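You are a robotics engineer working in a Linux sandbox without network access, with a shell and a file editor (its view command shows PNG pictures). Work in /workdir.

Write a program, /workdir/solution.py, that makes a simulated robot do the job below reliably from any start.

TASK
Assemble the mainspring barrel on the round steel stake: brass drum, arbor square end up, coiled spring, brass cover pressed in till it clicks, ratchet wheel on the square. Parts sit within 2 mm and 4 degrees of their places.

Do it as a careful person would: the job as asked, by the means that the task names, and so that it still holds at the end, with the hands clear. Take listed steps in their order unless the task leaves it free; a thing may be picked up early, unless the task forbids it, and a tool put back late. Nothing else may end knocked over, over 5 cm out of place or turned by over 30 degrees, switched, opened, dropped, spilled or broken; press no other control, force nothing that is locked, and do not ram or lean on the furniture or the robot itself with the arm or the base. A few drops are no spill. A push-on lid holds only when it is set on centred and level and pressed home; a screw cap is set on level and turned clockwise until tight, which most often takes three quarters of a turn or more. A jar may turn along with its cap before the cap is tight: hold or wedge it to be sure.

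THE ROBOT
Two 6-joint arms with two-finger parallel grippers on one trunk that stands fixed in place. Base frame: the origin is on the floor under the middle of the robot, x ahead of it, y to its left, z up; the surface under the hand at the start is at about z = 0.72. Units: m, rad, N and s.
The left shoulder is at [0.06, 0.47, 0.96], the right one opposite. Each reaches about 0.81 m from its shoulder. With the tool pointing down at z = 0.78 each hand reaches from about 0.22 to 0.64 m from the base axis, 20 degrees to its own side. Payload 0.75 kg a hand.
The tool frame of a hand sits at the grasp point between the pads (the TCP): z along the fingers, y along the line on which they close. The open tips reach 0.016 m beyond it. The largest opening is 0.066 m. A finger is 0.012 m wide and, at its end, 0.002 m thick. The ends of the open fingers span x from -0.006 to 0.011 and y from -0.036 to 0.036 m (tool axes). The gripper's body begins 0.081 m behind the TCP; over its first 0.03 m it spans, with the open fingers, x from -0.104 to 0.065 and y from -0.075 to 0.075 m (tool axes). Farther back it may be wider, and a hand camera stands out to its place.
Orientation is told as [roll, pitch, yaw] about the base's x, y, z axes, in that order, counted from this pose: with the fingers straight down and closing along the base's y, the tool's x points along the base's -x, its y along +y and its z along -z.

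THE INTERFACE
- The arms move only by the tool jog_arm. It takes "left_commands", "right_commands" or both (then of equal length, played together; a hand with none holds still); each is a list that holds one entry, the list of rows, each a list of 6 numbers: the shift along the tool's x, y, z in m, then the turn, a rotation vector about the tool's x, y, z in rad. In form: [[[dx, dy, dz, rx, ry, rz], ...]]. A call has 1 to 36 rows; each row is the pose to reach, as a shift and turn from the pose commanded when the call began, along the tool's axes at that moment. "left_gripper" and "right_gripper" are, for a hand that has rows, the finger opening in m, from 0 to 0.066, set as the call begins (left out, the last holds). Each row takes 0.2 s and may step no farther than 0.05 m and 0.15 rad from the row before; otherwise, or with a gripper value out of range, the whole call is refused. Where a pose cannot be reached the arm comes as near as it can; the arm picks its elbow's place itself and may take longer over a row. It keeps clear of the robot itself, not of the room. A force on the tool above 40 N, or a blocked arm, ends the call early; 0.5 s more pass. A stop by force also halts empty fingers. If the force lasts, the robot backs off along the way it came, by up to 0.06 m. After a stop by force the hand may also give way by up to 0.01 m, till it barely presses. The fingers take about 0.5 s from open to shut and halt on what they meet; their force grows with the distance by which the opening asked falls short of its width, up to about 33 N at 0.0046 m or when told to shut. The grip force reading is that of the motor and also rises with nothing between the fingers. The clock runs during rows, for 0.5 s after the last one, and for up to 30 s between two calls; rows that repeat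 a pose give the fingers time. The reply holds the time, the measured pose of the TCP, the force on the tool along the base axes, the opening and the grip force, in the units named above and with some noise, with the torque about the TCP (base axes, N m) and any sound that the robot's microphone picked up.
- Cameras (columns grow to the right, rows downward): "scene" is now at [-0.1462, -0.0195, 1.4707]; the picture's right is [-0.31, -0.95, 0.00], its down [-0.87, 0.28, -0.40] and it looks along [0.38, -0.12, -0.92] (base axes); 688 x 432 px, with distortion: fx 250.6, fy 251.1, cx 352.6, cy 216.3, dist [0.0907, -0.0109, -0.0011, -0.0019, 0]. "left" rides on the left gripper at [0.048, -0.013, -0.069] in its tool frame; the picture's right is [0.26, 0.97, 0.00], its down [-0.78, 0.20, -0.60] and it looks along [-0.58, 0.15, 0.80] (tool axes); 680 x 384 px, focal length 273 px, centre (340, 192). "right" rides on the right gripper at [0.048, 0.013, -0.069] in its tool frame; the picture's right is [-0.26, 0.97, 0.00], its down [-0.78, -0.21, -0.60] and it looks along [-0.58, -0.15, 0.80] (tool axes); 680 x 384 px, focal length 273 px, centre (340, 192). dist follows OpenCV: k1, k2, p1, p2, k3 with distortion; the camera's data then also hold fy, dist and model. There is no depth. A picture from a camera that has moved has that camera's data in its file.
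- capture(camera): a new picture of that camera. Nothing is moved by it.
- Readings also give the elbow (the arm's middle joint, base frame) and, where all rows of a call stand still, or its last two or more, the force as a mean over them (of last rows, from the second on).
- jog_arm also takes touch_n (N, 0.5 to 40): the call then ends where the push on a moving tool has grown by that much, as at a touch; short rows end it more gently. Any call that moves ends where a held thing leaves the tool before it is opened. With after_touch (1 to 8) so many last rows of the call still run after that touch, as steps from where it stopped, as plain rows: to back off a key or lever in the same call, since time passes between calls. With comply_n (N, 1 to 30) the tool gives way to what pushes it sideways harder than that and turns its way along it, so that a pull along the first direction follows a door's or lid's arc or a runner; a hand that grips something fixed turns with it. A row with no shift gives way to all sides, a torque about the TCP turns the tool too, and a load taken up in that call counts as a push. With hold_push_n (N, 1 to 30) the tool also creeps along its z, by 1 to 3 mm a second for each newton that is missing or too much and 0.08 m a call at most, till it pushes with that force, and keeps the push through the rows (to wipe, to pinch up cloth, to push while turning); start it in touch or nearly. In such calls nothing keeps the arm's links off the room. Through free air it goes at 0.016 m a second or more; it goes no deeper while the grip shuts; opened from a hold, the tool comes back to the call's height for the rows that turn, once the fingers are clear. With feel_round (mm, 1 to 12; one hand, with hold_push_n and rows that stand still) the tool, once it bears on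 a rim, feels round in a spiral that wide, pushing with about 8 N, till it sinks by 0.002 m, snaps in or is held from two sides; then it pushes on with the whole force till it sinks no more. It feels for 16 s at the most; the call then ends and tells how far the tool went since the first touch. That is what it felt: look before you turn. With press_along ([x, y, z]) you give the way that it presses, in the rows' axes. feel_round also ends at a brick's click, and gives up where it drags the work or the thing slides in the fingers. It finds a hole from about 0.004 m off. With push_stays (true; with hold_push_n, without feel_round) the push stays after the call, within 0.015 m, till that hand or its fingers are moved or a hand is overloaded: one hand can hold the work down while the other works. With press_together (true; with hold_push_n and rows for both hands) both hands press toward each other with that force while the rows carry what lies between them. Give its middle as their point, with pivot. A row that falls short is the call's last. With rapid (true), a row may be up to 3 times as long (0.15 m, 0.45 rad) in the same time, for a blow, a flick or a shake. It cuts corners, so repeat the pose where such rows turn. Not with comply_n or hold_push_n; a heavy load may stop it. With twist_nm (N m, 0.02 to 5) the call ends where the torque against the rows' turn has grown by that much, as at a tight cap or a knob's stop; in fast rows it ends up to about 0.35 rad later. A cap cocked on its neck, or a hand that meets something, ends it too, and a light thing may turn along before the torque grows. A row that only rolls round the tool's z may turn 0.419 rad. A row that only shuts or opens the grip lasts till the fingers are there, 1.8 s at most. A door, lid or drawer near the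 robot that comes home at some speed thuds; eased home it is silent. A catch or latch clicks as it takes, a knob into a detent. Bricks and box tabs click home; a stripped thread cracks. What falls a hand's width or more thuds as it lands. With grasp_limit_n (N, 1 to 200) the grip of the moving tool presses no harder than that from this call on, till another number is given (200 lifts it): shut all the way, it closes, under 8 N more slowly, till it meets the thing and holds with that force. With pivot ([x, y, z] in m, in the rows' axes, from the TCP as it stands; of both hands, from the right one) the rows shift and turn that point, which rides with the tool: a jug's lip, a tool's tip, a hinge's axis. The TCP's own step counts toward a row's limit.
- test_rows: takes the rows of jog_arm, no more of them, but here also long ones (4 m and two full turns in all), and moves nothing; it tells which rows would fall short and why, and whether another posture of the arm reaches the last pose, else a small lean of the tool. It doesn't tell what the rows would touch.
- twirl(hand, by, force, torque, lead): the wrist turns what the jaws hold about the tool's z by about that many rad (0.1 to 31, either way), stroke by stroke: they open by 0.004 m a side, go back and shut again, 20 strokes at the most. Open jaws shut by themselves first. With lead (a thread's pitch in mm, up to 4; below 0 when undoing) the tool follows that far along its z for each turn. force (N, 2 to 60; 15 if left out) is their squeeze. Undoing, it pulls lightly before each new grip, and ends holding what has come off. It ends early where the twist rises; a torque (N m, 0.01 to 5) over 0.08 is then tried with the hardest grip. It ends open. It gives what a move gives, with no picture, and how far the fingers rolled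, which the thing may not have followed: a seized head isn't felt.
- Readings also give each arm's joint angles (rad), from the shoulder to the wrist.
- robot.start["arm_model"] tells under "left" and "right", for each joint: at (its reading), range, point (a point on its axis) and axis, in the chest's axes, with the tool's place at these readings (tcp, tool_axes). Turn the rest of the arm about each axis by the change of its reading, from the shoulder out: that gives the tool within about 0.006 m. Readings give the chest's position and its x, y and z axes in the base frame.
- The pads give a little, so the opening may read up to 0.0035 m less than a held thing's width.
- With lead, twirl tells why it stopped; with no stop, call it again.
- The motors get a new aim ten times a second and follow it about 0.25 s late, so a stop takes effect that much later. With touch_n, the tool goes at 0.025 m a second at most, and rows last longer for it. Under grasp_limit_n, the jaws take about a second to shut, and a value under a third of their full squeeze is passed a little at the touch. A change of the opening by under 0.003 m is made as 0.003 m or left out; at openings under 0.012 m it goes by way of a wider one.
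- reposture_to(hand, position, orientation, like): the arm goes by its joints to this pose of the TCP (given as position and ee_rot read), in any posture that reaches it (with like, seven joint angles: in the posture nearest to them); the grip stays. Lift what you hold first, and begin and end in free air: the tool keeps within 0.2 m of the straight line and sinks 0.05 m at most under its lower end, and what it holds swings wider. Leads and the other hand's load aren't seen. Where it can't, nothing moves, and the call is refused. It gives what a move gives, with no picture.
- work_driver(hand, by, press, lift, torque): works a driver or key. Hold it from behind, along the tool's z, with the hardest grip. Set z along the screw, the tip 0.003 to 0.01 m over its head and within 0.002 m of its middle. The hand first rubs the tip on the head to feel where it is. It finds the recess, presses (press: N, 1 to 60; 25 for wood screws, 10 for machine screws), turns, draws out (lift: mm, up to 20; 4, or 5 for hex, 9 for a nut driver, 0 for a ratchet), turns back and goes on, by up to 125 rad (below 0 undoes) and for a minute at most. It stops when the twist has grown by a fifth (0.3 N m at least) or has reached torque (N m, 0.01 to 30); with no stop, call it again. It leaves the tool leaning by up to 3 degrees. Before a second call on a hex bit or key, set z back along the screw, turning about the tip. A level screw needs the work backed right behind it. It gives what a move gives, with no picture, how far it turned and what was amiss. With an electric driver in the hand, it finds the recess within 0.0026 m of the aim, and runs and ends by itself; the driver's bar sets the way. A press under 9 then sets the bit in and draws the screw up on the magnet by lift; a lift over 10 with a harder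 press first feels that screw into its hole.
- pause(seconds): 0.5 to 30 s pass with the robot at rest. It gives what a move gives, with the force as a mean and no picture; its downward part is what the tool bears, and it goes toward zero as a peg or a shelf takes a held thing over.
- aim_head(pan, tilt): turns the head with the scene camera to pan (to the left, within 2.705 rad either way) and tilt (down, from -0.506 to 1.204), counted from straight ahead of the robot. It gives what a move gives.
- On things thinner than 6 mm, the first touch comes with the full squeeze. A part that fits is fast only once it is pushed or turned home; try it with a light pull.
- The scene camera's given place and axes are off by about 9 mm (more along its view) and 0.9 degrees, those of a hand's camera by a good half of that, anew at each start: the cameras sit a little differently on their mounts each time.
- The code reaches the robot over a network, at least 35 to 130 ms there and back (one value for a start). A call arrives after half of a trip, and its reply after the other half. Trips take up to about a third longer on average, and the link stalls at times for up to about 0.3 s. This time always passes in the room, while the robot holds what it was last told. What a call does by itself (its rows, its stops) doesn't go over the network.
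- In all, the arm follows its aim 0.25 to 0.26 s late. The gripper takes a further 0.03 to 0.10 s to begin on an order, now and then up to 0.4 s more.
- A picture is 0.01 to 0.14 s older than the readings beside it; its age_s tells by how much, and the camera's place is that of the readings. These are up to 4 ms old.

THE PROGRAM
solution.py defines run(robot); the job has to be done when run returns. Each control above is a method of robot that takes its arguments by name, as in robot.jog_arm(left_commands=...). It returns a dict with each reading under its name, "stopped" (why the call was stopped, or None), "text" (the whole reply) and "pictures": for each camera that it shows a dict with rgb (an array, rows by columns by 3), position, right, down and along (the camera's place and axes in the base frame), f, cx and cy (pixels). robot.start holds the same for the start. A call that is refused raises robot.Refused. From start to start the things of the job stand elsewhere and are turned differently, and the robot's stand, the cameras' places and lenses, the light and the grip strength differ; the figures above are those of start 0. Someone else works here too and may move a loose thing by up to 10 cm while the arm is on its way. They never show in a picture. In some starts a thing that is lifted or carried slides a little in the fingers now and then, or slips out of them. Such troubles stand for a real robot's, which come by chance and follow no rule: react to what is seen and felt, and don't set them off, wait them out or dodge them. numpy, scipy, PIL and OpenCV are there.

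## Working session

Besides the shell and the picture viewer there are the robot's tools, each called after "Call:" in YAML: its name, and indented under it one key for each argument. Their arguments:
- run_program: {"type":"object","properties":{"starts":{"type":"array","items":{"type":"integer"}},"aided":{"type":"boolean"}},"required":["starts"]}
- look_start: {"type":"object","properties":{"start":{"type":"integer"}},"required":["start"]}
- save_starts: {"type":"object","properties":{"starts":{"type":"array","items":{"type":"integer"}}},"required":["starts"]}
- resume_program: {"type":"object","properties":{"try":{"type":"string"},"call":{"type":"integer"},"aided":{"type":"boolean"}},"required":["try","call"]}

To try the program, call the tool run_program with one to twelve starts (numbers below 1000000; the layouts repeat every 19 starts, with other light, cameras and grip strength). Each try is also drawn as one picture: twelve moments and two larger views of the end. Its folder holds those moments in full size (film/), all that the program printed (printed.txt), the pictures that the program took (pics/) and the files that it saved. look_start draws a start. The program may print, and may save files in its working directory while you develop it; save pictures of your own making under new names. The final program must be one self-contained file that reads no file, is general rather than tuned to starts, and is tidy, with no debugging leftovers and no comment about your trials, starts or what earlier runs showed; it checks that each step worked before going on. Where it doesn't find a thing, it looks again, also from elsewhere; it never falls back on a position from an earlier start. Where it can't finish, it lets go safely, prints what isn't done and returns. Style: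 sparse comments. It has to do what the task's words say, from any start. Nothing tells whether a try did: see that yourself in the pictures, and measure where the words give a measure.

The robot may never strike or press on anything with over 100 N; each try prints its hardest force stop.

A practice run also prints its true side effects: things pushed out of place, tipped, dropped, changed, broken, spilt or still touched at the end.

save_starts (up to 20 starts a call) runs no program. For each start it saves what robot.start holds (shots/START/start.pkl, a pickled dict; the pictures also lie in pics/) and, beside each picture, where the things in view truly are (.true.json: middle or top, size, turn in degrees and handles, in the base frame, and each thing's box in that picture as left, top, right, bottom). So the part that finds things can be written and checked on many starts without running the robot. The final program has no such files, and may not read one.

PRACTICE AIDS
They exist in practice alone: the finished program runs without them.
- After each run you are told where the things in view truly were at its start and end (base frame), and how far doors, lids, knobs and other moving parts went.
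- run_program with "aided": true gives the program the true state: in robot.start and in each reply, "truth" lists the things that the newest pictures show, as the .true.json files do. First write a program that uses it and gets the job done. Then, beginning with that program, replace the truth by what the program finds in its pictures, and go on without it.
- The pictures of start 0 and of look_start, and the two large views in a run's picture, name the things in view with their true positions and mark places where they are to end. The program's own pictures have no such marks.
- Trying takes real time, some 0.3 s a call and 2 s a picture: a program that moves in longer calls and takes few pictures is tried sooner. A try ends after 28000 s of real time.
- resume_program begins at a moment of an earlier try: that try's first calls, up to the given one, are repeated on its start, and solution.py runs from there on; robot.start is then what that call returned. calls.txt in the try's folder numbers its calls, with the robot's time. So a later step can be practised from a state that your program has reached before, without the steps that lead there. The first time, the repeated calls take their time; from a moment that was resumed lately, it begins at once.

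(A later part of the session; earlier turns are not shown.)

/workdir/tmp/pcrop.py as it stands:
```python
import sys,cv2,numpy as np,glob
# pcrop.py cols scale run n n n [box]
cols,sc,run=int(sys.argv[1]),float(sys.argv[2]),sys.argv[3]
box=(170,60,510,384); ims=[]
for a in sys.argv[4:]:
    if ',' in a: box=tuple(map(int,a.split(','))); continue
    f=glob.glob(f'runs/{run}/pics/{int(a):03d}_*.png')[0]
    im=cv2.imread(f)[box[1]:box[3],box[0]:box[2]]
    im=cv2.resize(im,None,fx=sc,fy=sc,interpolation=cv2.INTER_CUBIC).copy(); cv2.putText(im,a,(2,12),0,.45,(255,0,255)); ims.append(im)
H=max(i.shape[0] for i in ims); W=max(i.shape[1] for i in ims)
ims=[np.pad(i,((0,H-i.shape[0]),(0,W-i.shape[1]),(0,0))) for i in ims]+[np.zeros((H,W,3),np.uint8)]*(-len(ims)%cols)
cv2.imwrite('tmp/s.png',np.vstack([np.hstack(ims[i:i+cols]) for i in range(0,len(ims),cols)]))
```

View /workdir/tmp/s.png

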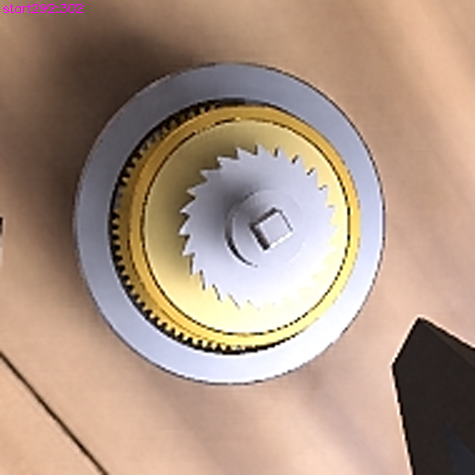

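Call:
run_program:
  starts: [304,305,306,307,308,309,310,311,312,313,314,315]

```text
start 304: the program ran to its end; ended at 432 s after 277 calls; force stops 0; side effects: none; picture: runs/076_start304/film.png
truly, at the start (base frame, m): toothed barrel drum middle [0.315, 0.176, 0.731], turned 76.0 degrees; barrel arbor middle [0.405, 0.2, 0.758], turned -85.0 degrees; coiled mainspring middle [0.44, 0.11, 0.727], turned 66.0 degrees; ratchet wheel middle [0.32, -0.096, 0.726], turned 10.0 degrees; barrel cover middle [0.33, -0.326, 0.725], turned 128.0 degrees; arbor block middle [0.405, 0.2, 0.731], turned -85.0 degrees; steel parts tray middle [0.56, 0.225, 0.729], turned 92.0 degrees; round steel stake middle [0.42, 0.0, 0.735], turned -90.0 degrees; solder reel middle [0.545, 0.105, 0.732], turned 90.0 degrees; socket switch middle [0.578, -0.016, 0.751], turned to -12.0 degrees (shut -12.0, open 12.0); lighter button middle [0.687, -0.162, 0.725], slid to -0.0 (shut 0.0, open 0.004); orange lighter middle [0.723, -0.164, 0.725], turned -174.0 degrees; soldering iron rest middle [0.67, 0.13, 0.736], turned 90.0 degrees; movement cover middle [0.706, -0.357, 0.722], turned 19.0 degrees; large plain gear middle [0.739, -0.302, 0.721], turned 90.0 degrees; time setting knob middle [0.785, -0.21, 0.725], turned 59.0 degrees
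truly, at the end (base frame, m): toothed barrel drum middle [0.42, -0.001, 0.757], turned 37.0 degrees; barrel arbor middle [0.42, -0.001, 0.766], turned -131.0 degrees; ratchet wheel middle [0.42, -0.001, 0.783], turned 49.0 degrees; barrel cover middle [0.42, -0.001, 0.772], turned -160.0 degrees; tub lid middle [0.538, -0.725, 0.756], turned 90.0 degrees; black screw tub middle [0.538, -0.725, 0.739], turned 90.0 degrees; arbor block middle [0.405, 0.2, 0.731], turned -85.0 degrees; steel parts tray middle [0.56, 0.225, 0.729], turned 92.0 degrees
truly, parts that move: socket switch turns from -12 (shut) to 12 (open) degrees: -12 at the start, -12 to -12 on the way, -12 at the end; lighter button slides from 0 (shut) to 4 (open) mm: -0 at the start, -0 to -0 on the way, -0 at the end; red power button slides from 0 (shut) to 3 (open) mm: -0 at the start, -0 to -0 on the way, -0 at the end
Trying again, because the spring was not found within reach.
The barrel is assembled.

start 305: the program ran to its end; ended at 501 s after 308 calls; force stops 0; side effects: none; picture: runs/076_start305/film.png
truly, at the start (base frame, m): toothed barrel drum middle [0.397, 0.131, 0.731], turned 168.0 degrees; barrel arbor middle [0.456, 0.241, 0.758], turned -87.0 degrees; coiled mainspring middle [0.334, -0.146, 0.727], turned -38.0 degrees; ratchet wheel middle [0.33, -0.043, 0.726], turned -90.0 degrees; barrel cover middle [0.494, -0.094, 0.725], turned 62.0 degrees; arbor block middle [0.456, 0.241, 0.731], turned -87.0 degrees; round steel stake middle [0.42, 0.0, 0.735], turned -90.0 degrees; solder reel middle [0.545, 0.105, 0.732], turned 90.0 degrees; steel parts tray middle [0.56, 0.225, 0.729], turned 92.0 degrees; socket switch middle [0.578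, -0.016, 0.751], turned to -12.0 degrees (shut -12.0, open 12.0); soldering iron rest middle [0.67, 0.13, 0.736], turned 90.0 degrees; lighter button middle [0.687, -0.162, 0.725], slid to -0.0 (shut 0.0, open 0.004); orange lighter middle [0.723, -0.164, 0.725], turned -174.0 degrees; movement cover middle [0.706, -0.357, 0.722], turned 19.0 degrees
truly, at the end (base frame, m): toothed barrel drum middle [0.421, -0.001, 0.757], turned 131.0 degrees; barrel arbor middle [0.421, -0.001, 0.766], turned -132.0 degrees; ratchet wheel middle [0.421, -0.001, 0.783], turned -42.0 degrees; barrel cover middle [0.421, -0.001, 0.772], turned 128.0 degrees; tub lid middle [0.538, -0.725, 0.756], turned 90.0 degrees; black screw tub middle [0.538, -0.725, 0.739], turned 90.0 degrees; arbor block middle [0.454, 0.242, 0.731], turned -87.0 degrees; steel parts tray middle [0.56, 0.225, 0.729], turned 92.0 degrees
truly, parts that move: socket switch turns from -12 (shut) to 12 (open) degrees: -12 at the start, -12 to -12 on the way, -12 at the end; lighter button slides from 0 (shut) to 4 (open) mm: -0 at the start, -0 to -0 on the way, -0 at the end; meter dial turns from 0 (shut) to -100 (open) degrees: -0 at the start, -0 to -0 on the way, -0 at the end
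The barrel is assembled.

start 306: the program ran to its end; ended at 478 s after 296 calls; force stops 0; side effects: none; picture: runs/076_start306/film.png
truly, at the start (base frame, m): toothed barrel drum middle [0.417, 0.325, 0.731], turned 115.0 degrees; barrel arbor middle [0.598, 0.337, 0.758], turned -66.0 degrees; coiled mainspring middle [0.432, -0.082, 0.727], turned 81.0 degrees; ratchet wheel middle [0.451, 0.052, 0.726], turned 59.0 degrees; barrel cover middle [0.526, -0.146, 0.725], turned 64.0 degrees; arbor block middle [0.598, 0.337, 0.731], turned -66.0 degrees; round steel stake middle [0.57, 0.1, 0.735], turned -90.0 degrees; solder reel middle [0.695, 0.205, 0.732], turned 90.0 degrees; steel parts tray middle [0.71, 0.325, 0.729], turned 92.0 degrees; socket switch middle [0.728, 0.084, 0.751], turned to -12.0 degrees (shut -12.0, open 12.0)
truly, at the end (base frame, m): toothed barrel drum middle [0.57, 0.099, 0.757], turned 48.0 degrees; barrel arbor middle [0.57, 0.099, 0.766], turned -101.0 degrees; ratchet wheel middle [0.57, 0.099, 0.783], turned -11.0 degrees; barrel cover middle [0.57, 0.099, 0.772], turned 74.0 degrees; arbor block middle [0.598, 0.336, 0.731], turned -66.0 degrees; tub lid middle [0.688, -0.625, 0.756], turned 90.0 degrees; black screw tub middle [0.688, -0.625, 0.739], turned 90.0 degrees
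truly, parts that move: socket switch turns from -12 (shut) to 12 (open) degrees: -12 at the start, -12 to -12 on the way, -12 at the end
The barrel is assembled.

start 307: the program ran to its end; ended at 508 s after 323 calls; force stops 0; side effects: none; picture: runs/076_start307/film.png
truly, at the start (base frame, m): toothed barrel drum middle [0.292, 0.165, 0.731], turned 74.0 degrees; barrel arbor middle [0.341, 0.284, 0.758], turned -65.0 degrees; coiled mainspring middle [0.337, -0.02, 0.727], turned 67.0 degrees; ratchet wheel middle [0.455, -0.07, 0.726], turned 89.0 degrees; barrel cover middle [0.461, -0.194, 0.725], turned 161.0 degrees; arbor block middle [0.341, 0.284, 0.731], turned -65.0 degrees; round steel stake middle [0.42, 0.1, 0.735], turned -90.0 degrees; solder reel middle [0.545, 0.205, 0.732], turned 90.0 degrees; steel parts tray middle [0.56, 0.325, 0.729], turned 92.0 degrees; socket switch middle [0.578, 0.084, 0.751], turned to -12.0 degrees (shut -12.0, open 12.0); soldering iron rest middle [0.67, 0.23, 0.736], turned 90.0 degrees; lighter button middle [0.687, -0.062, 0.725], slid to -0.0 (shut 0.0, open 0.004)
truly, at the end (base frame, m): toothed barrel drum middle [0.421, 0.1, 0.757], turned 66.0 degrees; barrel arbor middle [0.42, 0.1, 0.766], turned -77.0 degrees; ratchet wheel middle [0.42, 0.1, 0.783], turned 103.0 degrees; barrel cover middle [0.421, 0.1, 0.772], turned -90.0 degrees; tub lid middle [0.538, -0.625, 0.756], turned 90.0 degrees; black screw tub middle [0.538, -0.625, 0.739], turned 90.0 degrees; arbor block middle [0.341, 0.284, 0.731], turned -65.0 degrees; steel parts tray middle [0.56, 0.325, 0.729], turned 92.0 degrees; solder reel middle [0.545, 0.205, 0.732], turned 90.0 degrees
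truly, parts that move: socket switch turns from -12 (shut) to 12 (open) degrees: -12 at the start, -12 to -12 on the way, -12 at the end; lighter button slides from 0 (shut) to 4 (open) mm: -0 at the start, -0 to -0 on the way, -0 at the end; red power button slides from 0 (shut) to 3 (open) mm: -0 at the start, -0 to -0 on the way, -0 at the end
The barrel is assembled.

start 308: the program ran to its end; ended at 520 s after 331 calls; force stops 0; side effects: none; picture: runs/076_start308/film.png
truly, at the start (base frame, m): toothed barrel drum middle [0.484, 0.101, 0.731], turned -149.0 degrees; barrel arbor middle [0.389, 0.21, 0.758], turned -125.0 degrees; coiled mainspring middle [0.522, -0.296, 0.727], turned 107.0 degrees; ratchet wheel middle [0.435, -0.112, 0.726], turned -153.0 degrees; barrel cover middle [0.375, 0.092, 0.725], turned 21.0 degrees; arbor block middle [0.389, 0.21, 0.731], turned -125.0 degrees; round steel stake middle [0.47, 0.0, 0.735], turned -90.0 degrees; solder reel middle [0.595, 0.105, 0.732], turned 90.0 degrees; socket switch middle [0.628, -0.016, 0.751], turned to -12.0 degrees (shut -12.0, open 12.0); steel parts tray middle [0.61, 0.225, 0.729], turned 92.0 degrees
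truly, at the end (base frame, m): toothed barrel drum middle [0.47, -0.001, 0.757], turned -30.0 degrees; barrel arbor middle [0.47, -0.001, 0.766], turned -169.0 degrees; ratchet wheel middle [0.469, 0.0, 0.783], turned 11.0 degrees; barrel cover middle [0.47, -0.001, 0.772], turned -4.0 degrees; tub lid middle [0.588, -0.725, 0.756], turned 90.0 degrees; black screw tub middle [0.588, -0.725, 0.739], turned 90.0 degrees; arbor block middle [0.388, 0.21, 0.731], turned -125.0 degrees
truly, parts that move: socket switch turns from -12 (shut) to 12 (open) degrees: -12 at the start, -12 to -12 on the way, -12 at the end
Trying again, because the spring was not found within reach.
The barrel is assembled.

start 309: the program ran to its end; ended at 383 s after 234 calls; force stops 0; side effects: none; picture: runs/076_start309/film.png
truly, at the start (base frame, m): toothed barrel drum middle [0.572, 0.211, 0.731], turned -91.0 degrees; barrel arbor middle [0.474, 0.266, 0.758], turned -71.0 degrees; coiled mainspring middle [0.371, 0.166, 0.727], turned 38.0 degrees; ratchet wheel middle [0.505, -0.018, 0.726], turned -178.0 degrees; barrel cover middle [0.412, -0.05, 0.725], turned -31.0 degrees; arbor block middle [0.474, 0.266, 0.731], turned -71.0 degrees; round steel stake middle [0.52, 0.1, 0.735], turned -90.0 degrees; solder reel middle [0.645, 0.205, 0.732], turned 90.0 degrees; steel parts tray middle [0.66, 0.325, 0.729], turned 92.0 degrees; socket switch middle [0.678, 0.085, 0.751], turned to -12.0 degrees (shut -12.0, open 12.0); soldering iron rest middle [0.77, 0.23, 0.736], turned 90.0 degrees
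truly, at the end (base frame, m): toothed barrel drum middle [0.519, 0.1, 0.757], turned 35.0 degrees; barrel arbor middle [0.519, 0.1, 0.766], turned -99.0 degrees; ratchet wheel middle [0.519, 0.101, 0.783], turned -99.0 degrees; barrel cover middle [0.519, 0.1, 0.772], turned 1.0 degrees; tub lid middle [0.638, -0.625, 0.756], turned 90.0 degrees; black screw tub middle [0.638, -0.625, 0.739], turned 90.0 degrees; arbor block middle [0.472, 0.266, 0.731], turned -71.0 degrees; steel parts tray middle [0.66, 0.325, 0.729], turned 92.0 degrees
truly, parts that move: socket switch turns from -12 (shut) to 12 (open) degrees: -12 at the start, -12 to -12 on the way, -12 at the end
The barrel is assembled.

start 310: the program ran to its end; ended at 564 s after 348 calls; force stops 0; side effects: none; picture: runs/076_start310/film.png
truly, at the start (base frame, m): toothed barrel drum middle [0.532, -0.175, 0.731], turned -22.0 degrees; barrel arbor middle [0.52, 0.19, 0.758], turned -85.0 degrees; coiled mainspring middle [0.438, 0.216, 0.727], turned -9.0 degrees; ratchet wheel middle [0.413, -0.259, 0.726], turned -69.0 degrees; barrel cover middle [0.428, -0.117, 0.725], turned -88.0 degrees; arbor block middle [0.52, 0.19, 0.731], turned -85.0 degrees; round steel stake middle [0.52, 0.0, 0.735], turned -90.0 degrees; solder reel middle [0.645, 0.105, 0.732], turned 90.0 degrees; steel parts tray middle [0.66, 0.225, 0.729], turned 92.0 degrees
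truly, at the end (base frame, m): toothed barrel drum middle [0.519, 0.002, 0.757], turned 111.0 degrees; barrel arbor middle [0.519, 0.002, 0.766], turned -61.0 degrees; ratchet wheel middle [0.518, 0.002, 0.783], turned 119.0 degrees; barrel cover middle [0.519, 0.002, 0.772], turned -100.0 degrees; tub lid middle [0.638, -0.725, 0.756], turned 90.0 degrees; black screw tub middle [0.638, -0.725, 0.739], turned 90.0 degrees
truly, parts that move: socket switch turns from -12 (shut) to 12 (open) degrees: -12 at the start, -12 to -12 on the way, -12 at the end; red power button slides from 0 (shut) to 3 (open) mm: -0 at the start, -0 to -0 on the way, -0 at the end
The barrel is assembled.

start 311: the program ran to its end; ended at 381 s after 300 calls; force stops 0; side effects: none; picture: runs/076_start311/film.png
truly, at the start (base frame, m): toothed barrel drum middle [0.319, 0.261, 0.731], turned -142.0 degrees; barrel arbor middle [0.256, 0.385, 0.758], turned -90.0 degrees; coiled mainspring middle [0.29, -0.115, 0.727], turned -94.0 degrees; ratchet wheel middle [0.265, -0.03, 0.726], turned -122.0 degrees; barrel cover middle [0.279, 0.064, 0.725], turned 12.0 degrees; round steel stake middle [0.37, 0.15, 0.735], turned -90.0 degrees; arbor block middle [0.256, 0.385, 0.731], turned -90.0 degrees; socket switch middle [0.528, 0.134, 0.751], turned to -12.0 degrees (shut -12.0, open 12.0); steel parts tray middle [0.51, 0.375, 0.729], turned 92.0 degrees; solder reel middle [0.495, 0.255, 0.732], turned 90.0 degrees; lighter button middle [0.637, -0.012, 0.725], slid to -0.0 (shut 0.0, open 0.004); soldering iron rest middle [0.62, 0.28, 0.736], turned 90.0 degrees; orange lighter middle [0.673, -0.014, 0.725], turned -174.0 degrees
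truly, at the end (base frame, m): 
truly, parts that move: socket switch turns from -12 (shut) to 12 (open) degrees: -12 at the start, -12 to -12 on the way, -12 at the end; lighter button slides from 0 (shut) to 4 (open) mm: -0 at the start, -0 to -0 on the way, -0 at the end
Trying again, because the left arm stopped short: stopped in row 7 (left hand): the held thing left the tool; the commanded pose is now the measured one.
Trying again, because the left arm stopped short: stopped in row 6 (left hand): the held thing left the tool; the commanded pose is now the measured one.
The barrel is assembled.

start 312: the program ran to its end; ended at 459 s after 292 calls; force stops 0; side effects: none; picture: runs/076_start312/film.png
truly, at the start (base frame, m): toothed barrel drum middle [0.405, -0.102, 0.731], turned -18.0 degrees; barrel arbor middle [0.332, 0.2, 0.758], turned -58.0 degrees; coiled mainspring middle [0.426, 0.142, 0.727], turned 158.0 degrees; ratchet wheel middle [0.403, -0.264, 0.726], turned -107.0 degrees; barrel cover middle [0.301, 0.016, 0.725], turned 7.0 degrees; arbor block middle [0.332, 0.2, 0.731], turned -58.0 degrees; solder reel middle [0.545, 0.105, 0.732], turned 90.0 degrees; steel parts tray middle [0.56, 0.225, 0.729], turned 92.0 degrees; round steel stake middle [0.42, 0.0, 0.735], turned -90.0 degrees; socket switch middle [0.578, -0.016, 0.751], turned to -12.0 degrees (shut -12.0, open 12.0); soldering iron rest middle [0.67, 0.13, 0.736], turned 90.0 degrees
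truly, at the end (base frame, m): toothed barrel drum middle [0.421, 0.0, 0.757], turned 67.0 degrees; barrel arbor middle [0.42, 0.0, 0.766], turned -101.0 degrees; ratchet wheel middle [0.42, 0.001, 0.783], turned -11.0 degrees; barrel cover middle [0.421, 0.0, 0.772], turned -38.0 degrees; tub lid middle [0.538, -0.725, 0.756], turned 90.0 degrees; black screw tub middle [0.538, -0.725, 0.739], turned 90.0 degrees; arbor block middle [0.333, 0.198, 0.731], turned -58.0 degrees; steel parts tray middle [0.56, 0.225, 0.729], turned 92.0 degrees
truly, parts that move: socket switch turns from -12 (shut) to 12 (open) degrees: -12 at the start, -12 to -12 on the way, -12 at the end; lighter button slides from 0 (shut) to 4 (open) mm: -0 at the start, -0 to -0 on the way, -0 at the end
The barrel is assembled.

start 313: the program ran to its end; ended at 550 s after 365 calls; force stops 0; side effects: none; picture: runs/076_start313/film.png
truly, at the start (base frame, m): toothed barrel drum middle [0.388, 0.16, 0.731], turned 172.0 degrees; barrel arbor middle [0.408, 0.286, 0.758], turned -106.0 degrees; coiled mainspring middle [0.307, 0.25, 0.727], turned -140.0 degrees; ratchet wheel middle [0.463, 0.139, 0.726], turned -51.0 degrees; barrel cover middle [0.399, -0.122, 0.725], turned -32.0 degrees; round steel stake middle [0.42, 0.05, 0.735], turned -90.0 degrees; arbor block middle [0.408, 0.286, 0.731], turned -106.0 degrees; socket switch middle [0.578, 0.035, 0.751], turned to -12.0 degrees (shut -12.0, open 12.0); solder reel middle [0.545, 0.155, 0.732], turned 90.0 degrees; steel parts tray middle [0.56, 0.275, 0.729], turned 92.0 degrees; lighter button middle [0.687, -0.112, 0.725], slid to -0.0 (shut 0.0, open 0.004)
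truly, at the end (base frame, m): toothed barrel drum middle [0.42, 0.049, 0.757], turned -150.0 degrees; barrel arbor middle [0.42, 0.049, 0.766], turned -91.0 degrees; ratchet wheel middle [0.42, 0.049, 0.783], turned 89.0 degrees; barrel cover middle [0.42, 0.049, 0.772], turned 30.0 degrees; tub lid middle [0.538, -0.675, 0.756], turned 90.0 degrees; black screw tub middle [0.538, -0.675, 0.739], turned 90.0 degrees; arbor block middle [0.408, 0.286, 0.731], turned -106.0 degrees; steel parts tray middle [0.56, 0.275, 0.729], turned 92.0 degrees
truly, parts that move: socket switch turns from -12 (shut) to 12 (open) degrees: -12 at the start, -12 to -12 on the way, -12 at the end; lighter button slides from 0 (shut) to 4 (open) mm: -0 at the start, -0 to -0 on the way, -0 at the end
Trying again, because the drum was not found within reach.
Trying again, because the left arm stopped short: stopped in row 9 (left hand): the held thing left the tool; the commanded pose is now the measured one.
Trying again, because the cover has slid to the very tips of the fingers.
The barrel is assembled.

start 314: the program ran to its end; ended at 677 s after 429 calls; force stops 0; side effects: none; picture: runs/076_start314/film.png
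truly, at the start (base frame, m): toothed barrel drum middle [0.499, 0.108, 0.731], turned 75.0 degrees; barrel arbor middle [0.412, 0.192, 0.758], turned -80.0 degrees; coiled mainspring middle [0.48, -0.199, 0.727], turned 126.0 degrees; ratchet wheel middle [0.452, -0.096, 0.726], turned -6.0 degrees; barrel cover middle [0.573, -0.094, 0.725], turned 116.0 degrees; arbor block middle [0.412, 0.192, 0.731], turned -80.0 degrees; round steel stake middle [0.52, 0.0, 0.735], turned -90.0 degrees; solder reel middle [0.645, 0.105, 0.732], turned 90.0 degrees; steel parts tray middle [0.66, 0.225, 0.729], turned 92.0 degrees; socket switch middle [0.678, -0.015, 0.751], turned to -12.0 degrees (shut -12.0, open 12.0); soldering iron rest middle [0.77, 0.13, 0.736], turned 90.0 degrees
truly, at the end (base frame, m): toothed barrel drum middle [0.519, 0.0, 0.757], turned 35.0 degrees; barrel arbor middle [0.519, 0.0, 0.766], turned -156.0 degrees; ratchet wheel middle [0.518, 0.001, 0.783], turned -65.0 degrees; barrel cover middle [0.519, 0.0, 0.772], turned 100.0 degrees; tub lid middle [0.638, -0.725, 0.756], turned 90.0 degrees; black screw tub middle [0.638, -0.725, 0.739], turned 90.0 degrees; arbor block middle [0.412, 0.191, 0.731], turned -80.0 degrees
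truly, parts that move: socket switch turns from -12 (shut) to 12 (open) degrees: -12 at the start, -12 to -12 on the way, -12 at the end; red power button slides from 0 (shut) to 3 (open) mm: -0 at the start, -0 to -0 on the way, -0 at the end; lighter button slides from 0 (shut) to 4 (open) mm: -0 at the start, -0 to -0 on the way, -0 at the end; meter dial turns from 0 (shut) to -100 (open) degrees: -0 at the start, -0 to -0 on the way, -0 at the end
Trying again, because the right arm stopped short: stopped in row 8 (right hand): the held thing left the tool; the commanded pose is now the measured one.
Trying again, because the left arm stopped short: stopped in row 7 (left hand): the held thing left the tool; the commanded pose is now the measured one.
Trying again, because the cover has slid to the very tips of the fingers.
The barrel is assembled.

start 315: the program ran to its end; ended at 461 s after 318 calls; force stops 0; side effects: none; picture: runs/076_start315/film.png
truly, at the start (base frame, m): toothed barrel drum middle [0.412, -0.155, 0.731], turned -86.0 degrees; barrel arbor middle [0.439, 0.205, 0.758], turned -63.0 degrees; coiled mainspring middle [0.533, -0.224, 0.727], turned -110.0 degrees; ratchet wheel middle [0.427, 0.081, 0.726], turned -169.0 degrees; barrel cover middle [0.333, 0.057, 0.725], turned 35.0 degrees; arbor block middle [0.439, 0.205, 0.731], turned -63.0 degrees; round steel stake middle [0.47, 0.0, 0.735], turned -90.0 degrees; solder reel middle [0.595, 0.105, 0.732], turned 90.0 degrees; socket switch middle [0.628, -0.016, 0.751], turned to -12.0 degrees (shut -12.0, open 12.0); steel parts tray middle [0.61, 0.225, 0.729], turned 92.0 degrees
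truly, at the end (base frame, m): toothed barrel drum middle [0.472, -0.001, 0.757], turned -145.0 degrees; barrel arbor middle [0.471, -0.001, 0.766], turned -113.0 degrees; ratchet wheel middle [0.472, -0.001, 0.783], turned 157.0 degrees; barrel cover middle [0.472, -0.001, 0.772], turned -19.0 degrees; tub lid middle [0.588, -0.725, 0.756], turned 90.0 degrees; black screw tub middle [0.588, -0.725, 0.739], turned 90.0 degrees; arbor block middle [0.439, 0.204, 0.731], turned -63.0 degrees
truly, parts that move: socket switch turns from -12 (shut) to 12 (open) degrees: -12 at the start, -12 to -12 on the way, -12 at the end; meter dial turns from 0 (shut) to -100 (open) degrees: -0 at the start, -0 to -0 on the way, -0 at the end; lighter button slides from 0 (shut) to 4 (open) mm: -0 at the start, -0 to -0 on the way, -0 at the end
The barrel is assembled.
```

```bash
cd /workdir; python3 tmp/pcrop.py 1 2.5 076_start311 260,40,450,230 $(ls runs/076_start311/pics | grep png | tail -1 | cut -c1-3)
```

```text
(no output)
```

View /workdir/tmp/s.png

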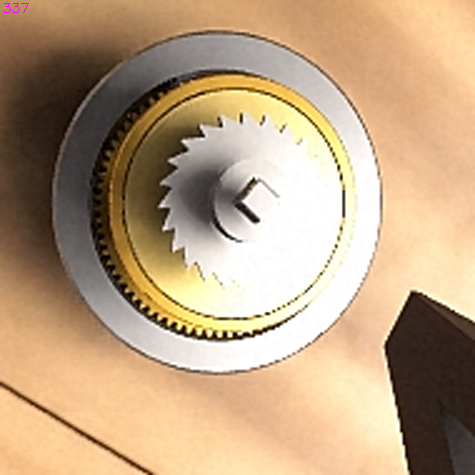

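Call:
run_program:
  starts: [316,317,318,319,320,321,322,323,324,325,326,327]

```text
start 316: the program ran to its end; ended at 507 s after 331 calls; force stops 0; side effects: none; picture: runs/077_start316/film.png
truly, at the start (base frame, m): toothed barrel drum middle [0.353, 0.185, 0.731], turned 99.0 degrees; barrel arbor middle [0.459, 0.233, 0.758], turned -112.0 degrees; coiled mainspring middle [0.34, -0.21, 0.727], turned -140.0 degrees; ratchet wheel middle [0.377, -0.052, 0.726], turned -147.0 degrees; barrel cover middle [0.523, -0.121, 0.725], turned -101.0 degrees; round steel stake middle [0.47, 0.05, 0.735], turned -90.0 degrees; arbor block middle [0.459, 0.233, 0.731], turned -112.0 degrees; socket switch middle [0.628, 0.035, 0.751], turned to -12.0 degrees (shut -12.0, open 12.0); solder reel middle [0.595, 0.155, 0.732], turned 90.0 degrees
truly, at the end (base frame, m): toothed barrel drum middle [0.47, 0.05, 0.757], turned 114.0 degrees; barrel arbor middle [0.47, 0.05, 0.766], turned -173.0 degrees; ratchet wheel middle [0.471, 0.05, 0.783], turned -173.0 degrees; barrel cover middle [0.47, 0.05, 0.772], turned -156.0 degrees; tub lid middle [0.588, -0.675, 0.756], turned 90.0 degrees; black screw tub middle [0.588, -0.675, 0.739], turned 90.0 degrees; arbor block middle [0.46, 0.232, 0.731], turned -112.0 degrees; steel parts tray middle [0.61, 0.275, 0.729], turned 92.0 degrees
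truly, parts that move: socket switch turns from -12 (shut) to 12 (open) degrees: -12 at the start, -12 to -12 on the way, -12 at the end; meter dial turns from 0 (shut) to -100 (open) degrees: -0 at the start, -0 to -0 on the way, -0 at the end; lighter button slides from 0 (shut) to 4 (open) mm: -0 at the start, -0 to -0 on the way, -0 at the end
Trying again, because the drum was not found within reach.
The barrel is assembled.

start 317: the program ran to its end; ended at 649 s after 386 calls; force stops 0; side effects: none; picture: runs/077_start317/film.png
truly, at the start (base frame, m): toothed barrel drum middle [0.315, 0.049, 0.731], turned -21.0 degrees; barrel arbor middle [0.351, 0.236, 0.758], turned -69.0 degrees; coiled mainspring middle [0.427, 0.146, 0.727], turned 159.0 degrees; ratchet wheel middle [0.362, -0.138, 0.726], turned -29.0 degrees; barrel cover middle [0.467, -0.107, 0.725], turned -50.0 degrees; arbor block middle [0.351, 0.236, 0.731], turned -69.0 degrees; steel parts tray middle [0.56, 0.275, 0.729], turned 92.0 degrees; solder reel middle [0.545, 0.155, 0.732], turned 90.0 degrees; round steel stake middle [0.42, 0.05, 0.735], turned -90.0 degrees; soldering iron rest middle [0.67, 0.18, 0.736], turned 90.0 degrees; socket switch middle [0.578, 0.034, 0.751], turned to -12.0 degrees (shut -12.0, open 12.0); lighter button middle [0.687, -0.112, 0.725], slid to -0.0 (shut 0.0, open 0.004)
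truly, at the end (base frame, m): toothed barrel drum middle [0.419, 0.05, 0.757], turned -51.0 degrees; barrel arbor middle [0.419, 0.05, 0.766], turned -99.0 degrees; ratchet wheel middle [0.419, 0.051, 0.783], turned -9.0 degrees; barrel cover middle [0.419, 0.05, 0.772], turned -34.0 degrees; tub lid middle [0.538, -0.675, 0.756], turned 90.0 degrees; black screw tub middle [0.538, -0.675, 0.739], turned 90.0 degrees; arbor block middle [0.351, 0.237, 0.731], turned -69.0 degrees; steel parts tray middle [0.56, 0.275, 0.729], turned 92.0 degrees
truly, parts that move: socket switch turns from -12 (shut) to 12 (open) degrees: -12 at the start, -12 to -12 on the way, -12 at the end; lighter button slides from 0 (shut) to 4 (open) mm: -0 at the start, -0 to -0 on the way, -0 at the end; meter dial turns from 0 (shut) to -100 (open) degrees: -0 at the start, -0 to -0 on the way, -0 at the end
Trying again, because the left arm stopped short: stopped in row 12 (left hand): the held thing left the tool; the commanded pose is now the measured one.
Trying again, because the ratchet lies another way up.
The barrel is assembled.

start 318: the program ran to its end; ended at 394 s after 280 calls; force stops 0; side effects: none; picture: runs/077_start318/film.png
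truly, at the start (base frame, m): toothed barrel drum middle [0.422, 0.16, 0.731], turned -137.0 degrees; barrel arbor middle [0.46, 0.276, 0.758], turned -86.0 degrees; coiled mainspring middle [0.525, 0.171, 0.727], turned 34.0 degrees; ratchet wheel middle [0.48, -0.036, 0.726], turned 87.0 degrees; barrel cover middle [0.421, -0.181, 0.725], turned -55.0 degrees; arbor block middle [0.46, 0.276, 0.731], turned -86.0 degrees; round steel stake middle [0.52, 0.05, 0.735], turned -90.0 degrees; solder reel middle [0.645, 0.155, 0.732], turned 90.0 degrees; steel parts tray middle [0.66, 0.275, 0.729], turned 92.0 degrees; socket switch middle [0.678, 0.035, 0.751], turned to -12.0 degrees (shut -12.0, open 12.0)
truly, at the end (base frame, m): toothed barrel drum middle [0.52, 0.051, 0.757], turned -167.0 degrees; barrel arbor middle [0.52, 0.051, 0.766], turned -126.0 degrees; ratchet wheel middle [0.52, 0.051, 0.783], turned 144.0 degrees; barrel cover middle [0.52, 0.051, 0.772], turned 33.0 degrees; arbor block middle [0.46, 0.276, 0.731], turned -86.0 degrees; tub lid middle [0.638, -0.675, 0.756], turned 90.0 degrees; black screw tub middle [0.638, -0.675, 0.739], turned 90.0 degrees
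truly, parts that move: socket switch turns from -12 (shut) to 12 (open) degrees: -12 at the start, -12 to -12 on the way, -12 at the end
The barrel is assembled.

start 319: the program ran to its end; ended at 340 s after 246 calls; force stops 0; side effects: none; picture: runs/077_start319/film.png
truly, at the start (base frame, m): toothed barrel drum middle [0.366, 0.196, 0.731], turned -54.0 degrees; barrel arbor middle [0.415, 0.303, 0.758], turned -100.0 degrees; coiled mainspring middle [0.403, -0.098, 0.727], turned 24.0 degrees; ratchet wheel middle [0.39, 0.111, 0.726], turned -80.0 degrees; barrel cover middle [0.497, 0.188, 0.725], turned 116.0 degrees; arbor block middle [0.415, 0.303, 0.731], turned -100.0 degrees; round steel stake middle [0.47, 0.05, 0.735], turned -90.0 degrees; steel parts tray middle [0.61, 0.275, 0.729], turned 92.0 degrees; solder reel middle [0.595, 0.155, 0.732], turned 90.0 degrees
truly, at the end (base frame, m): toothed barrel drum middle [0.47, 0.048, 0.757], turned -90.0 degrees; barrel arbor middle [0.47, 0.048, 0.766], turned -151.0 degrees; ratchet wheel middle [0.47, 0.048, 0.783], turned -151.0 degrees; barrel cover middle [0.47, 0.048, 0.772], turned 123.0 degrees; tub lid middle [0.588, -0.675, 0.756], turned 90.0 degrees; arbor block middle [0.416, 0.304, 0.731], turned -100.0 degrees; black screw tub middle [0.588, -0.675, 0.739], turned 90.0 degrees; steel parts tray middle [0.61, 0.275, 0.729], turned 92.0 degrees
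truly, parts that move: socket switch turns from -12 (shut) to 12 (open) degrees: -12 at the start, -12 to -12 on the way, -12 at the end
The barrel is assembled.

start 320: the program ran to its end; ended at 343 s after 243 calls; force stops 0; side effects: none; picture: runs/077_start320/film.png
truly, at the start (base frame, m): toothed barrel drum middle [0.447, 0.207, 0.731], turned -78.0 degrees; barrel arbor middle [0.345, 0.265, 0.758], turned -108.0 degrees; coiled mainspring middle [0.283, 0.043, 0.727], turned 12.0 degrees; ratchet wheel middle [0.384, -0.061, 0.726], turned -52.0 degrees; barrel cover middle [0.329, 0.142, 0.725], turned 80.0 degrees; arbor block middle [0.345, 0.265, 0.731], turned -108.0 degrees; steel parts tray middle [0.56, 0.325, 0.729], turned 92.0 degrees; round steel stake middle [0.42, 0.1, 0.735], turned -90.0 degrees; solder reel middle [0.545, 0.205, 0.732], turned 90.0 degrees; socket switch middle [0.578, 0.084, 0.751], turned to -12.0 degrees (shut -12.0, open 12.0); soldering iron rest middle [0.67, 0.23, 0.736], turned 90.0 degrees; lighter button middle [0.687, -0.062, 0.725], slid to -0.0 (shut 0.0, open 0.004)
truly, at the end (base frame, m): toothed barrel drum middle [0.42, 0.099, 0.757], turned -93.0 degrees; barrel arbor middle [0.42, 0.1, 0.766], turned -123.0 degrees; ratchet wheel middle [0.419, 0.1, 0.783], turned -32.0 degrees; barrel cover middle [0.42, 0.099, 0.772], turned 82.0 degrees; tub lid middle [0.538, -0.625, 0.756], turned 90.0 degrees; black screw tub middle [0.538, -0.625, 0.739], turned 90.0 degrees; steel parts tray middle [0.56, 0.325, 0.729], turned 92.0 degrees; arbor block middle [0.345, 0.266, 0.731], turned -108.0 degrees; solder reel middle [0.545, 0.205, 0.732], turned 90.0 degrees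; stacked circuit board middle [0.721, -0.68, 0.746], turned 90.0 degrees
truly, parts that move: socket switch turns from -12 (shut) to 12 (open) degrees: -12 at the start, -12 to -12 on the way, -12 at the end; lighter button slides from 0 (shut) to 4 (open) mm: -0 at the start, -0 to -0 on the way, -0 at the end
The barrel is assembled.

start 321: the program ran to its end; ended at 467 s after 290 calls; force stops 0; side effects: none; picture: runs/077_start321/film.png
truly, at the start (base frame, m): toothed barrel drum middle [0.423, 0.205, 0.731], turned 18.0 degrees; barrel arbor middle [0.408, 0.296, 0.758], turned -89.0 degrees; coiled mainspring middle [0.412, -0.024, 0.727], turned 17.0 degrees; ratchet wheel middle [0.543, -0.096, 0.726], turned 55.0 degrees; barrel cover middle [0.303, 0.149, 0.725], turned 29.0 degrees; arbor block middle [0.408, 0.296, 0.731], turned -89.0 degrees; round steel stake middle [0.47, 0.1, 0.735], turned -90.0 degrees; solder reel middle [0.595, 0.205, 0.732], turned 90.0 degrees; steel parts tray middle [0.61, 0.325, 0.729], turned 92.0 degrees; socket switch middle [0.628, 0.084, 0.751], turned to -12.0 degrees (shut -12.0, open 12.0); soldering iron rest middle [0.72, 0.23, 0.736], turned 90.0 degrees
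truly, at the end (base frame, m): toothed barrel drum middle [0.469, 0.1, 0.757], turned -49.0 degrees; barrel arbor middle [0.469, 0.1, 0.766], turned -114.0 degrees; ratchet wheel middle [0.469, 0.1, 0.783], turned 66.0 degrees; barrel cover middle [0.469, 0.1, 0.772], turned 8.0 degrees; tub lid middle [0.588, -0.625, 0.756], turned 90.0 degrees; black screw tub middle [0.588, -0.625, 0.739], turned 90.0 degrees; arbor block middle [0.409, 0.295, 0.731], turned -89.0 degrees; steel parts tray middle [0.61, 0.325, 0.729], turned 92.0 degrees
truly, parts that move: socket switch turns from -12 (shut) to 12 (open) degrees: -12 at the start, -12 to -12 on the way, -12 at the end; lighter button slides from 0 (shut) to 4 (open) mm: -0 at the start, -0 to -0 on the way, -0 at the end; meter dial turns from 0 (shut) to -100 (open) degrees: -0 at the start, -0 to -0 on the way, -0 at the end
Trying again, because the drum was not found within reach.
The barrel is assembled.

start 322: the program ran to its end; ended at 487 s after 310 calls; force stops 0; side effects: none; picture: runs/077_start322/film.png
truly, at the start (base frame, m): toothed barrel drum middle [0.407, 0.121, 0.731], turned 157.0 degrees; barrel arbor middle [0.401, 0.258, 0.758], turned -110.0 degrees; coiled mainspring middle [0.531, -0.096, 0.727], turned 10.0 degrees; ratchet wheel middle [0.536, 0.194, 0.726], turned 108.0 degrees; barrel cover middle [0.428, -0.092, 0.725], turned -124.0 degrees; arbor block middle [0.401, 0.258, 0.731], turned -110.0 degrees; round steel stake middle [0.52, 0.1, 0.735], turned -90.0 degrees; solder reel middle [0.645, 0.205, 0.732], turned 90.0 degrees; steel parts tray middle [0.66, 0.325, 0.729], turned 92.0 degrees; socket switch middle [0.678, 0.084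, 0.751], turned to -12.0 degrees (shut -12.0, open 12.0); soldering iron rest middle [0.77, 0.23, 0.736], turned 90.0 degrees
truly, at the end (base frame, m): toothed barrel drum middle [0.521, 0.099, 0.757], turned 77.0 degrees; barrel arbor middle [0.521, 0.099, 0.766], turned -160.0 degrees; ratchet wheel middle [0.521, 0.099, 0.783], turned 110.0 degrees; barrel cover middle [0.521, 0.099, 0.772], turned -81.0 degrees; tub lid middle [0.638, -0.625, 0.756], turned 90.0 degrees; black screw tub middle [0.638, -0.625, 0.739], turned 90.0 degrees; arbor block middle [0.402, 0.257, 0.731], turned -110.0 degrees; steel parts tray middle [0.66, 0.325, 0.729], turned 92.0 degrees
truly, parts that move: socket switch turns from -12 (shut) to 12 (open) degrees: -12 at the start, -12 to -12 on the way, -12 at the end
Trying again, because the drum was not found within reach.
The barrel is assembled.

start 323: the program ran to its end; ended at 561 s after 368 calls; force stops 0; side effects: none; picture: runs/077_start323/film.png
truly, at the start (base frame, m): toothed barrel drum middle [0.315, 0.176, 0.731], turned 76.0 degrees; barrel arbor middle [0.405, 0.2, 0.758], turned -85.0 degrees; coiled mainspring middle [0.44, 0.11, 0.727], turned 66.0 degrees; ratchet wheel middle [0.32, -0.096, 0.726], turned 10.0 degrees; barrel cover middle [0.33, -0.326, 0.725], turned 128.0 degrees; arbor block middle [0.405, 0.2, 0.731], turned -85.0 degrees; round steel stake middle [0.42, 0.0, 0.735], turned -90.0 degrees; solder reel middle [0.545, 0.105, 0.732], turned 90.0 degrees; steel parts tray middle [0.56, 0.225, 0.729], turned 92.0 degrees; socket switch middle [0.578, -0.016, 0.751], turned to -12.0 degrees (shut -12.0, open 12.0)
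truly, at the end (base frame, m): toothed barrel drum middle [0.42, 0.0, 0.757], turned 38.0 degrees; barrel arbor middle [0.42, 0.0, 0.766], turned -120.0 degrees; ratchet wheel middle [0.419, 0.001, 0.783], turned 60.0 degrees; barrel cover middle [0.42, 0.0, 0.772], turned -141.0 degrees; tub lid middle [0.538, -0.725, 0.756], turned 90.0 degrees; black screw tub middle [0.538, -0.725, 0.739], turned 90.0 degrees; arbor block middle [0.409, 0.198, 0.731], turned -86.0 degrees; steel parts tray middle [0.56, 0.225, 0.729], turned 92.0 degrees
truly, parts that move: socket switch turns from -12 (shut) to 12 (open) degrees: -12 at the start, -12 to -12 on the way, -12 at the end; lighter button slides from 0 (shut) to 4 (open) mm: -0 at the start, -0 to -0 on the way, -0 at the end
Trying again, because the cover was not found within reach.
Trying again, because the cover has slid to the very tips of the fingers.
Trying again, because the left arm stopped short: stopped in row 9 (left hand): the held thing left the tool; the commanded pose is now the measured one.
The barrel is assembled.

start 324: the program ran to its end; ended at 585 s after 348 calls; force stops 0; side effects: none; picture: runs/077_start324/film.png
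truly, at the start (base frame, m): toothed barrel drum middle [0.397, 0.132, 0.731], turned 168.0 degrees; barrel arbor middle [0.456, 0.241, 0.758], turned -87.0 degrees; coiled mainspring middle [0.334, -0.146, 0.727], turned -38.0 degrees; ratchet wheel middle [0.33, -0.043, 0.726], turned -90.0 degrees; barrel cover middle [0.494, -0.094, 0.725], turned 62.0 degrees; round steel stake middle [0.42, 0.0, 0.735], turned -90.0 degrees; socket switch middle [0.578, -0.015, 0.751], turned to -12.0 degrees (shut -12.0, open 12.0); arbor block middle [0.456, 0.241, 0.731], turned -87.0 degrees; solder reel middle [0.545, 0.105, 0.732], turned 90.0 degrees; steel parts tray middle [0.56, 0.225, 0.729], turned 92.0 degrees
truly, at the end (base frame, m): toothed barrel drum middle [0.419, 0.001, 0.757], turned 131.0 degrees; barrel arbor middle [0.419, 0.0, 0.766], turned -132.0 degrees; ratchet wheel middle [0.419, 0.001, 0.783], turned -42.0 degrees; barrel cover middle [0.419, 0.001, 0.772], turned 115.0 degrees; tub lid middle [0.538, -0.725, 0.756], turned 90.0 degrees; black screw tub middle [0.538, -0.725, 0.739], turned 90.0 degrees; arbor block middle [0.456, 0.24, 0.731], turned -87.0 degrees; steel parts tray middle [0.56, 0.225, 0.729], turned 92.0 degrees
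truly, parts that move: socket switch turns from -12 (shut) to 12 (open) degrees: -12 at the start, -12 to -12 on the way, -12 at the end; meter dial turns from 0 (shut) to -100 (open) degrees: -0 at the start, -0 to -0 on the way, -0 at the end
Trying again, because the spring was not found within reach.
Trying again, because the spring was not found within reach.
Trying again, because the right arm stopped short: stopped in row 4 (right hand): the held thing left the tool; the commanded pose is now the measured one.
The barrel is assembled.

start 325: the program ran to its end; ended at 488 s after 311 calls; force stops 0; side effects: none; picture: runs/077_start325/film.png
truly, at the start (base frame, m): toothed barrel drum middle [0.417, 0.325, 0.731], turned 115.0 degrees; barrel arbor middle [0.598, 0.337, 0.758], turned -66.0 degrees; coiled mainspring middle [0.432, -0.082, 0.727], turned 81.0 degrees; ratchet wheel middle [0.451, 0.052, 0.726], turned 59.0 degrees; barrel cover middle [0.526, -0.146, 0.725], turned 64.0 degrees; round steel stake middle [0.57, 0.1, 0.735], turned -90.0 degrees; arbor block middle [0.598, 0.337, 0.731], turned -66.0 degrees; socket switch middle [0.728, 0.084, 0.751], turned to -12.0 degrees (shut -12.0, open 12.0)
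truly, at the end (base frame, m): toothed barrel drum middle [0.57, 0.1, 0.757], turned 40.0 degrees; barrel arbor middle [0.57, 0.1, 0.766], turned -97.0 degrees; ratchet wheel middle [0.569, 0.1, 0.783], turned 83.0 degrees; barrel cover middle [0.57, 0.1, 0.772], turned 115.0 degrees; arbor block middle [0.596, 0.337, 0.731], turned -66.0 degrees; tub lid middle [0.688, -0.625, 0.756], turned 90.0 degrees; black screw tub middle [0.688, -0.625, 0.739], turned 90.0 degrees
truly, parts that move: socket switch turns from -12 (shut) to 12 (open) degrees: -12 at the start, -12 to -12 on the way, -12 at the end
Trying again, because the cover was not found within reach.
Trying again, because the right arm stopped short: stopped in row 9 (right hand): the held thing left the tool; the commanded pose is now the measured one.
The barrel is assembled.

start 326: the program ran to its end; ended at 489 s after 323 calls; force stops 0; side effects: none; picture: runs/077_start326/film.png
truly, at the start (base frame, m): toothed barrel drum middle [0.292, 0.165, 0.731], turned 74.0 degrees; barrel arbor middle [0.341, 0.284, 0.758], turned -65.0 degrees; coiled mainspring middle [0.337, -0.02, 0.727], turned 67.0 degrees; ratchet wheel middle [0.455, -0.07, 0.726], turned 89.0 degrees; barrel cover middle [0.461, -0.194, 0.725], turned 161.0 degrees; round steel stake middle [0.42, 0.1, 0.735], turned -90.0 degrees; socket switch middle [0.578, 0.084, 0.751], turned to -12.0 degrees (shut -12.0, open 12.0); arbor block middle [0.341, 0.284, 0.731], turned -65.0 degrees; lighter button middle [0.687, -0.062, 0.725], slid to -0.0 (shut 0.0, open 0.004); solder reel middle [0.545, 0.205, 0.732], turned 90.0 degrees; movement cover middle [0.706, -0.257, 0.722], turned 19.0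 degrees; orange lighter middle [0.723, -0.064, 0.725], turned -174.0 degrees; large plain gear middle [0.739, -0.202, 0.721], turned 90.0 degrees; steel parts tray middle [0.56, 0.325, 0.729], turned 92.0 degrees
truly, at the end (base frame, m): toothed barrel drum middle [0.42, 0.099, 0.757], turned 66.0 degrees; barrel arbor middle [0.42, 0.099, 0.766], turned -77.0 degrees; ratchet wheel middle [0.42, 0.099, 0.783], turned 103.0 degrees; barrel cover middle [0.42, 0.099, 0.772], turned -92.0 degrees; tub lid middle [0.538, -0.625, 0.756], turned 90.0 degrees; black screw tub middle [0.538, -0.625, 0.739], turned 90.0 degrees; arbor block middle [0.341, 0.284, 0.731], turned -65.0 degrees; steel parts tray middle [0.56, 0.325, 0.729], turned 92.0 degrees; solder reel middle [0.545, 0.205, 0.732], turned 90.0 degrees
truly, parts that move: socket switch turns from -12 (shut) to 12 (open) degrees: -12 at the start, -12 to -12 on the way, -12 at the end; lighter button slides from 0 (shut) to 4 (open) mm: -0 at the start, -0 to -0 on the way, -0 at the end; red power button slides from 0 (shut) to 3 (open) mm: -0 at the start, -0 to -0 on the way, -0 at the end
The barrel is assembled.

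start 327: the program ran to its end; ended at 523 s after 330 calls; force stops 0; side effects: none; picture: runs/077_start327/film.png
truly, at the start (base frame, m): toothed barrel drum middle [0.484, 0.101, 0.731], turned -149.0 degrees; barrel arbor middle [0.389, 0.21, 0.758], turned -125.0 degrees; coiled mainspring middle [0.522, -0.296, 0.727], turned 107.0 degrees; ratchet wheel middle [0.435, -0.112, 0.726], turned -153.0 degrees; barrel cover middle [0.375, 0.092, 0.725], turned 21.0 degrees; arbor block middle [0.389, 0.21, 0.731], turned -125.0 degrees; round steel stake middle [0.47, 0.0, 0.735], turned -90.0 degrees; solder reel middle [0.595, 0.105, 0.732], turned 90.0 degrees; steel parts tray middle [0.61, 0.225, 0.729], turned 92.0 degrees; socket switch middle [0.628, -0.016, 0.751], turned to -12.0 degrees (shut -12.0, open 12.0)
truly, at the end (base frame, m): toothed barrel drum middle [0.469, 0.001, 0.757], turned -164.0 degrees; barrel arbor middle [0.469, 0.001, 0.766], turned -179.0 degrees; ratchet wheel middle [0.469, 0.001, 0.783], turned 1.0 degrees; barrel cover middle [0.469, 0.001, 0.772], turned -18.0 degrees; tub lid middle [0.588, -0.725, 0.756], turned 90.0 degrees; black screw tub middle [0.588, -0.725, 0.739], turned 90.0 degrees; arbor block middle [0.39, 0.209, 0.731], turned -125.0 degrees
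truly, parts that move: socket switch turns from -12 (shut) to 12 (open) degrees: -12 at the start, -12 to -12 on the way, -12 at the end
Trying again, because the drum was not found within reach.
The barrel is assembled.
```

```bash
cd /workdir && cmp solution.py tmp/final_e.py && echo same && wc -l solution.py && python3 -m py_compile solution.py && echo compiles && grep -nE "truth|open\(|pickle|imwrite|\.save\(" solution.py | head
```

```text
same
1699 solution.py
compiles
```

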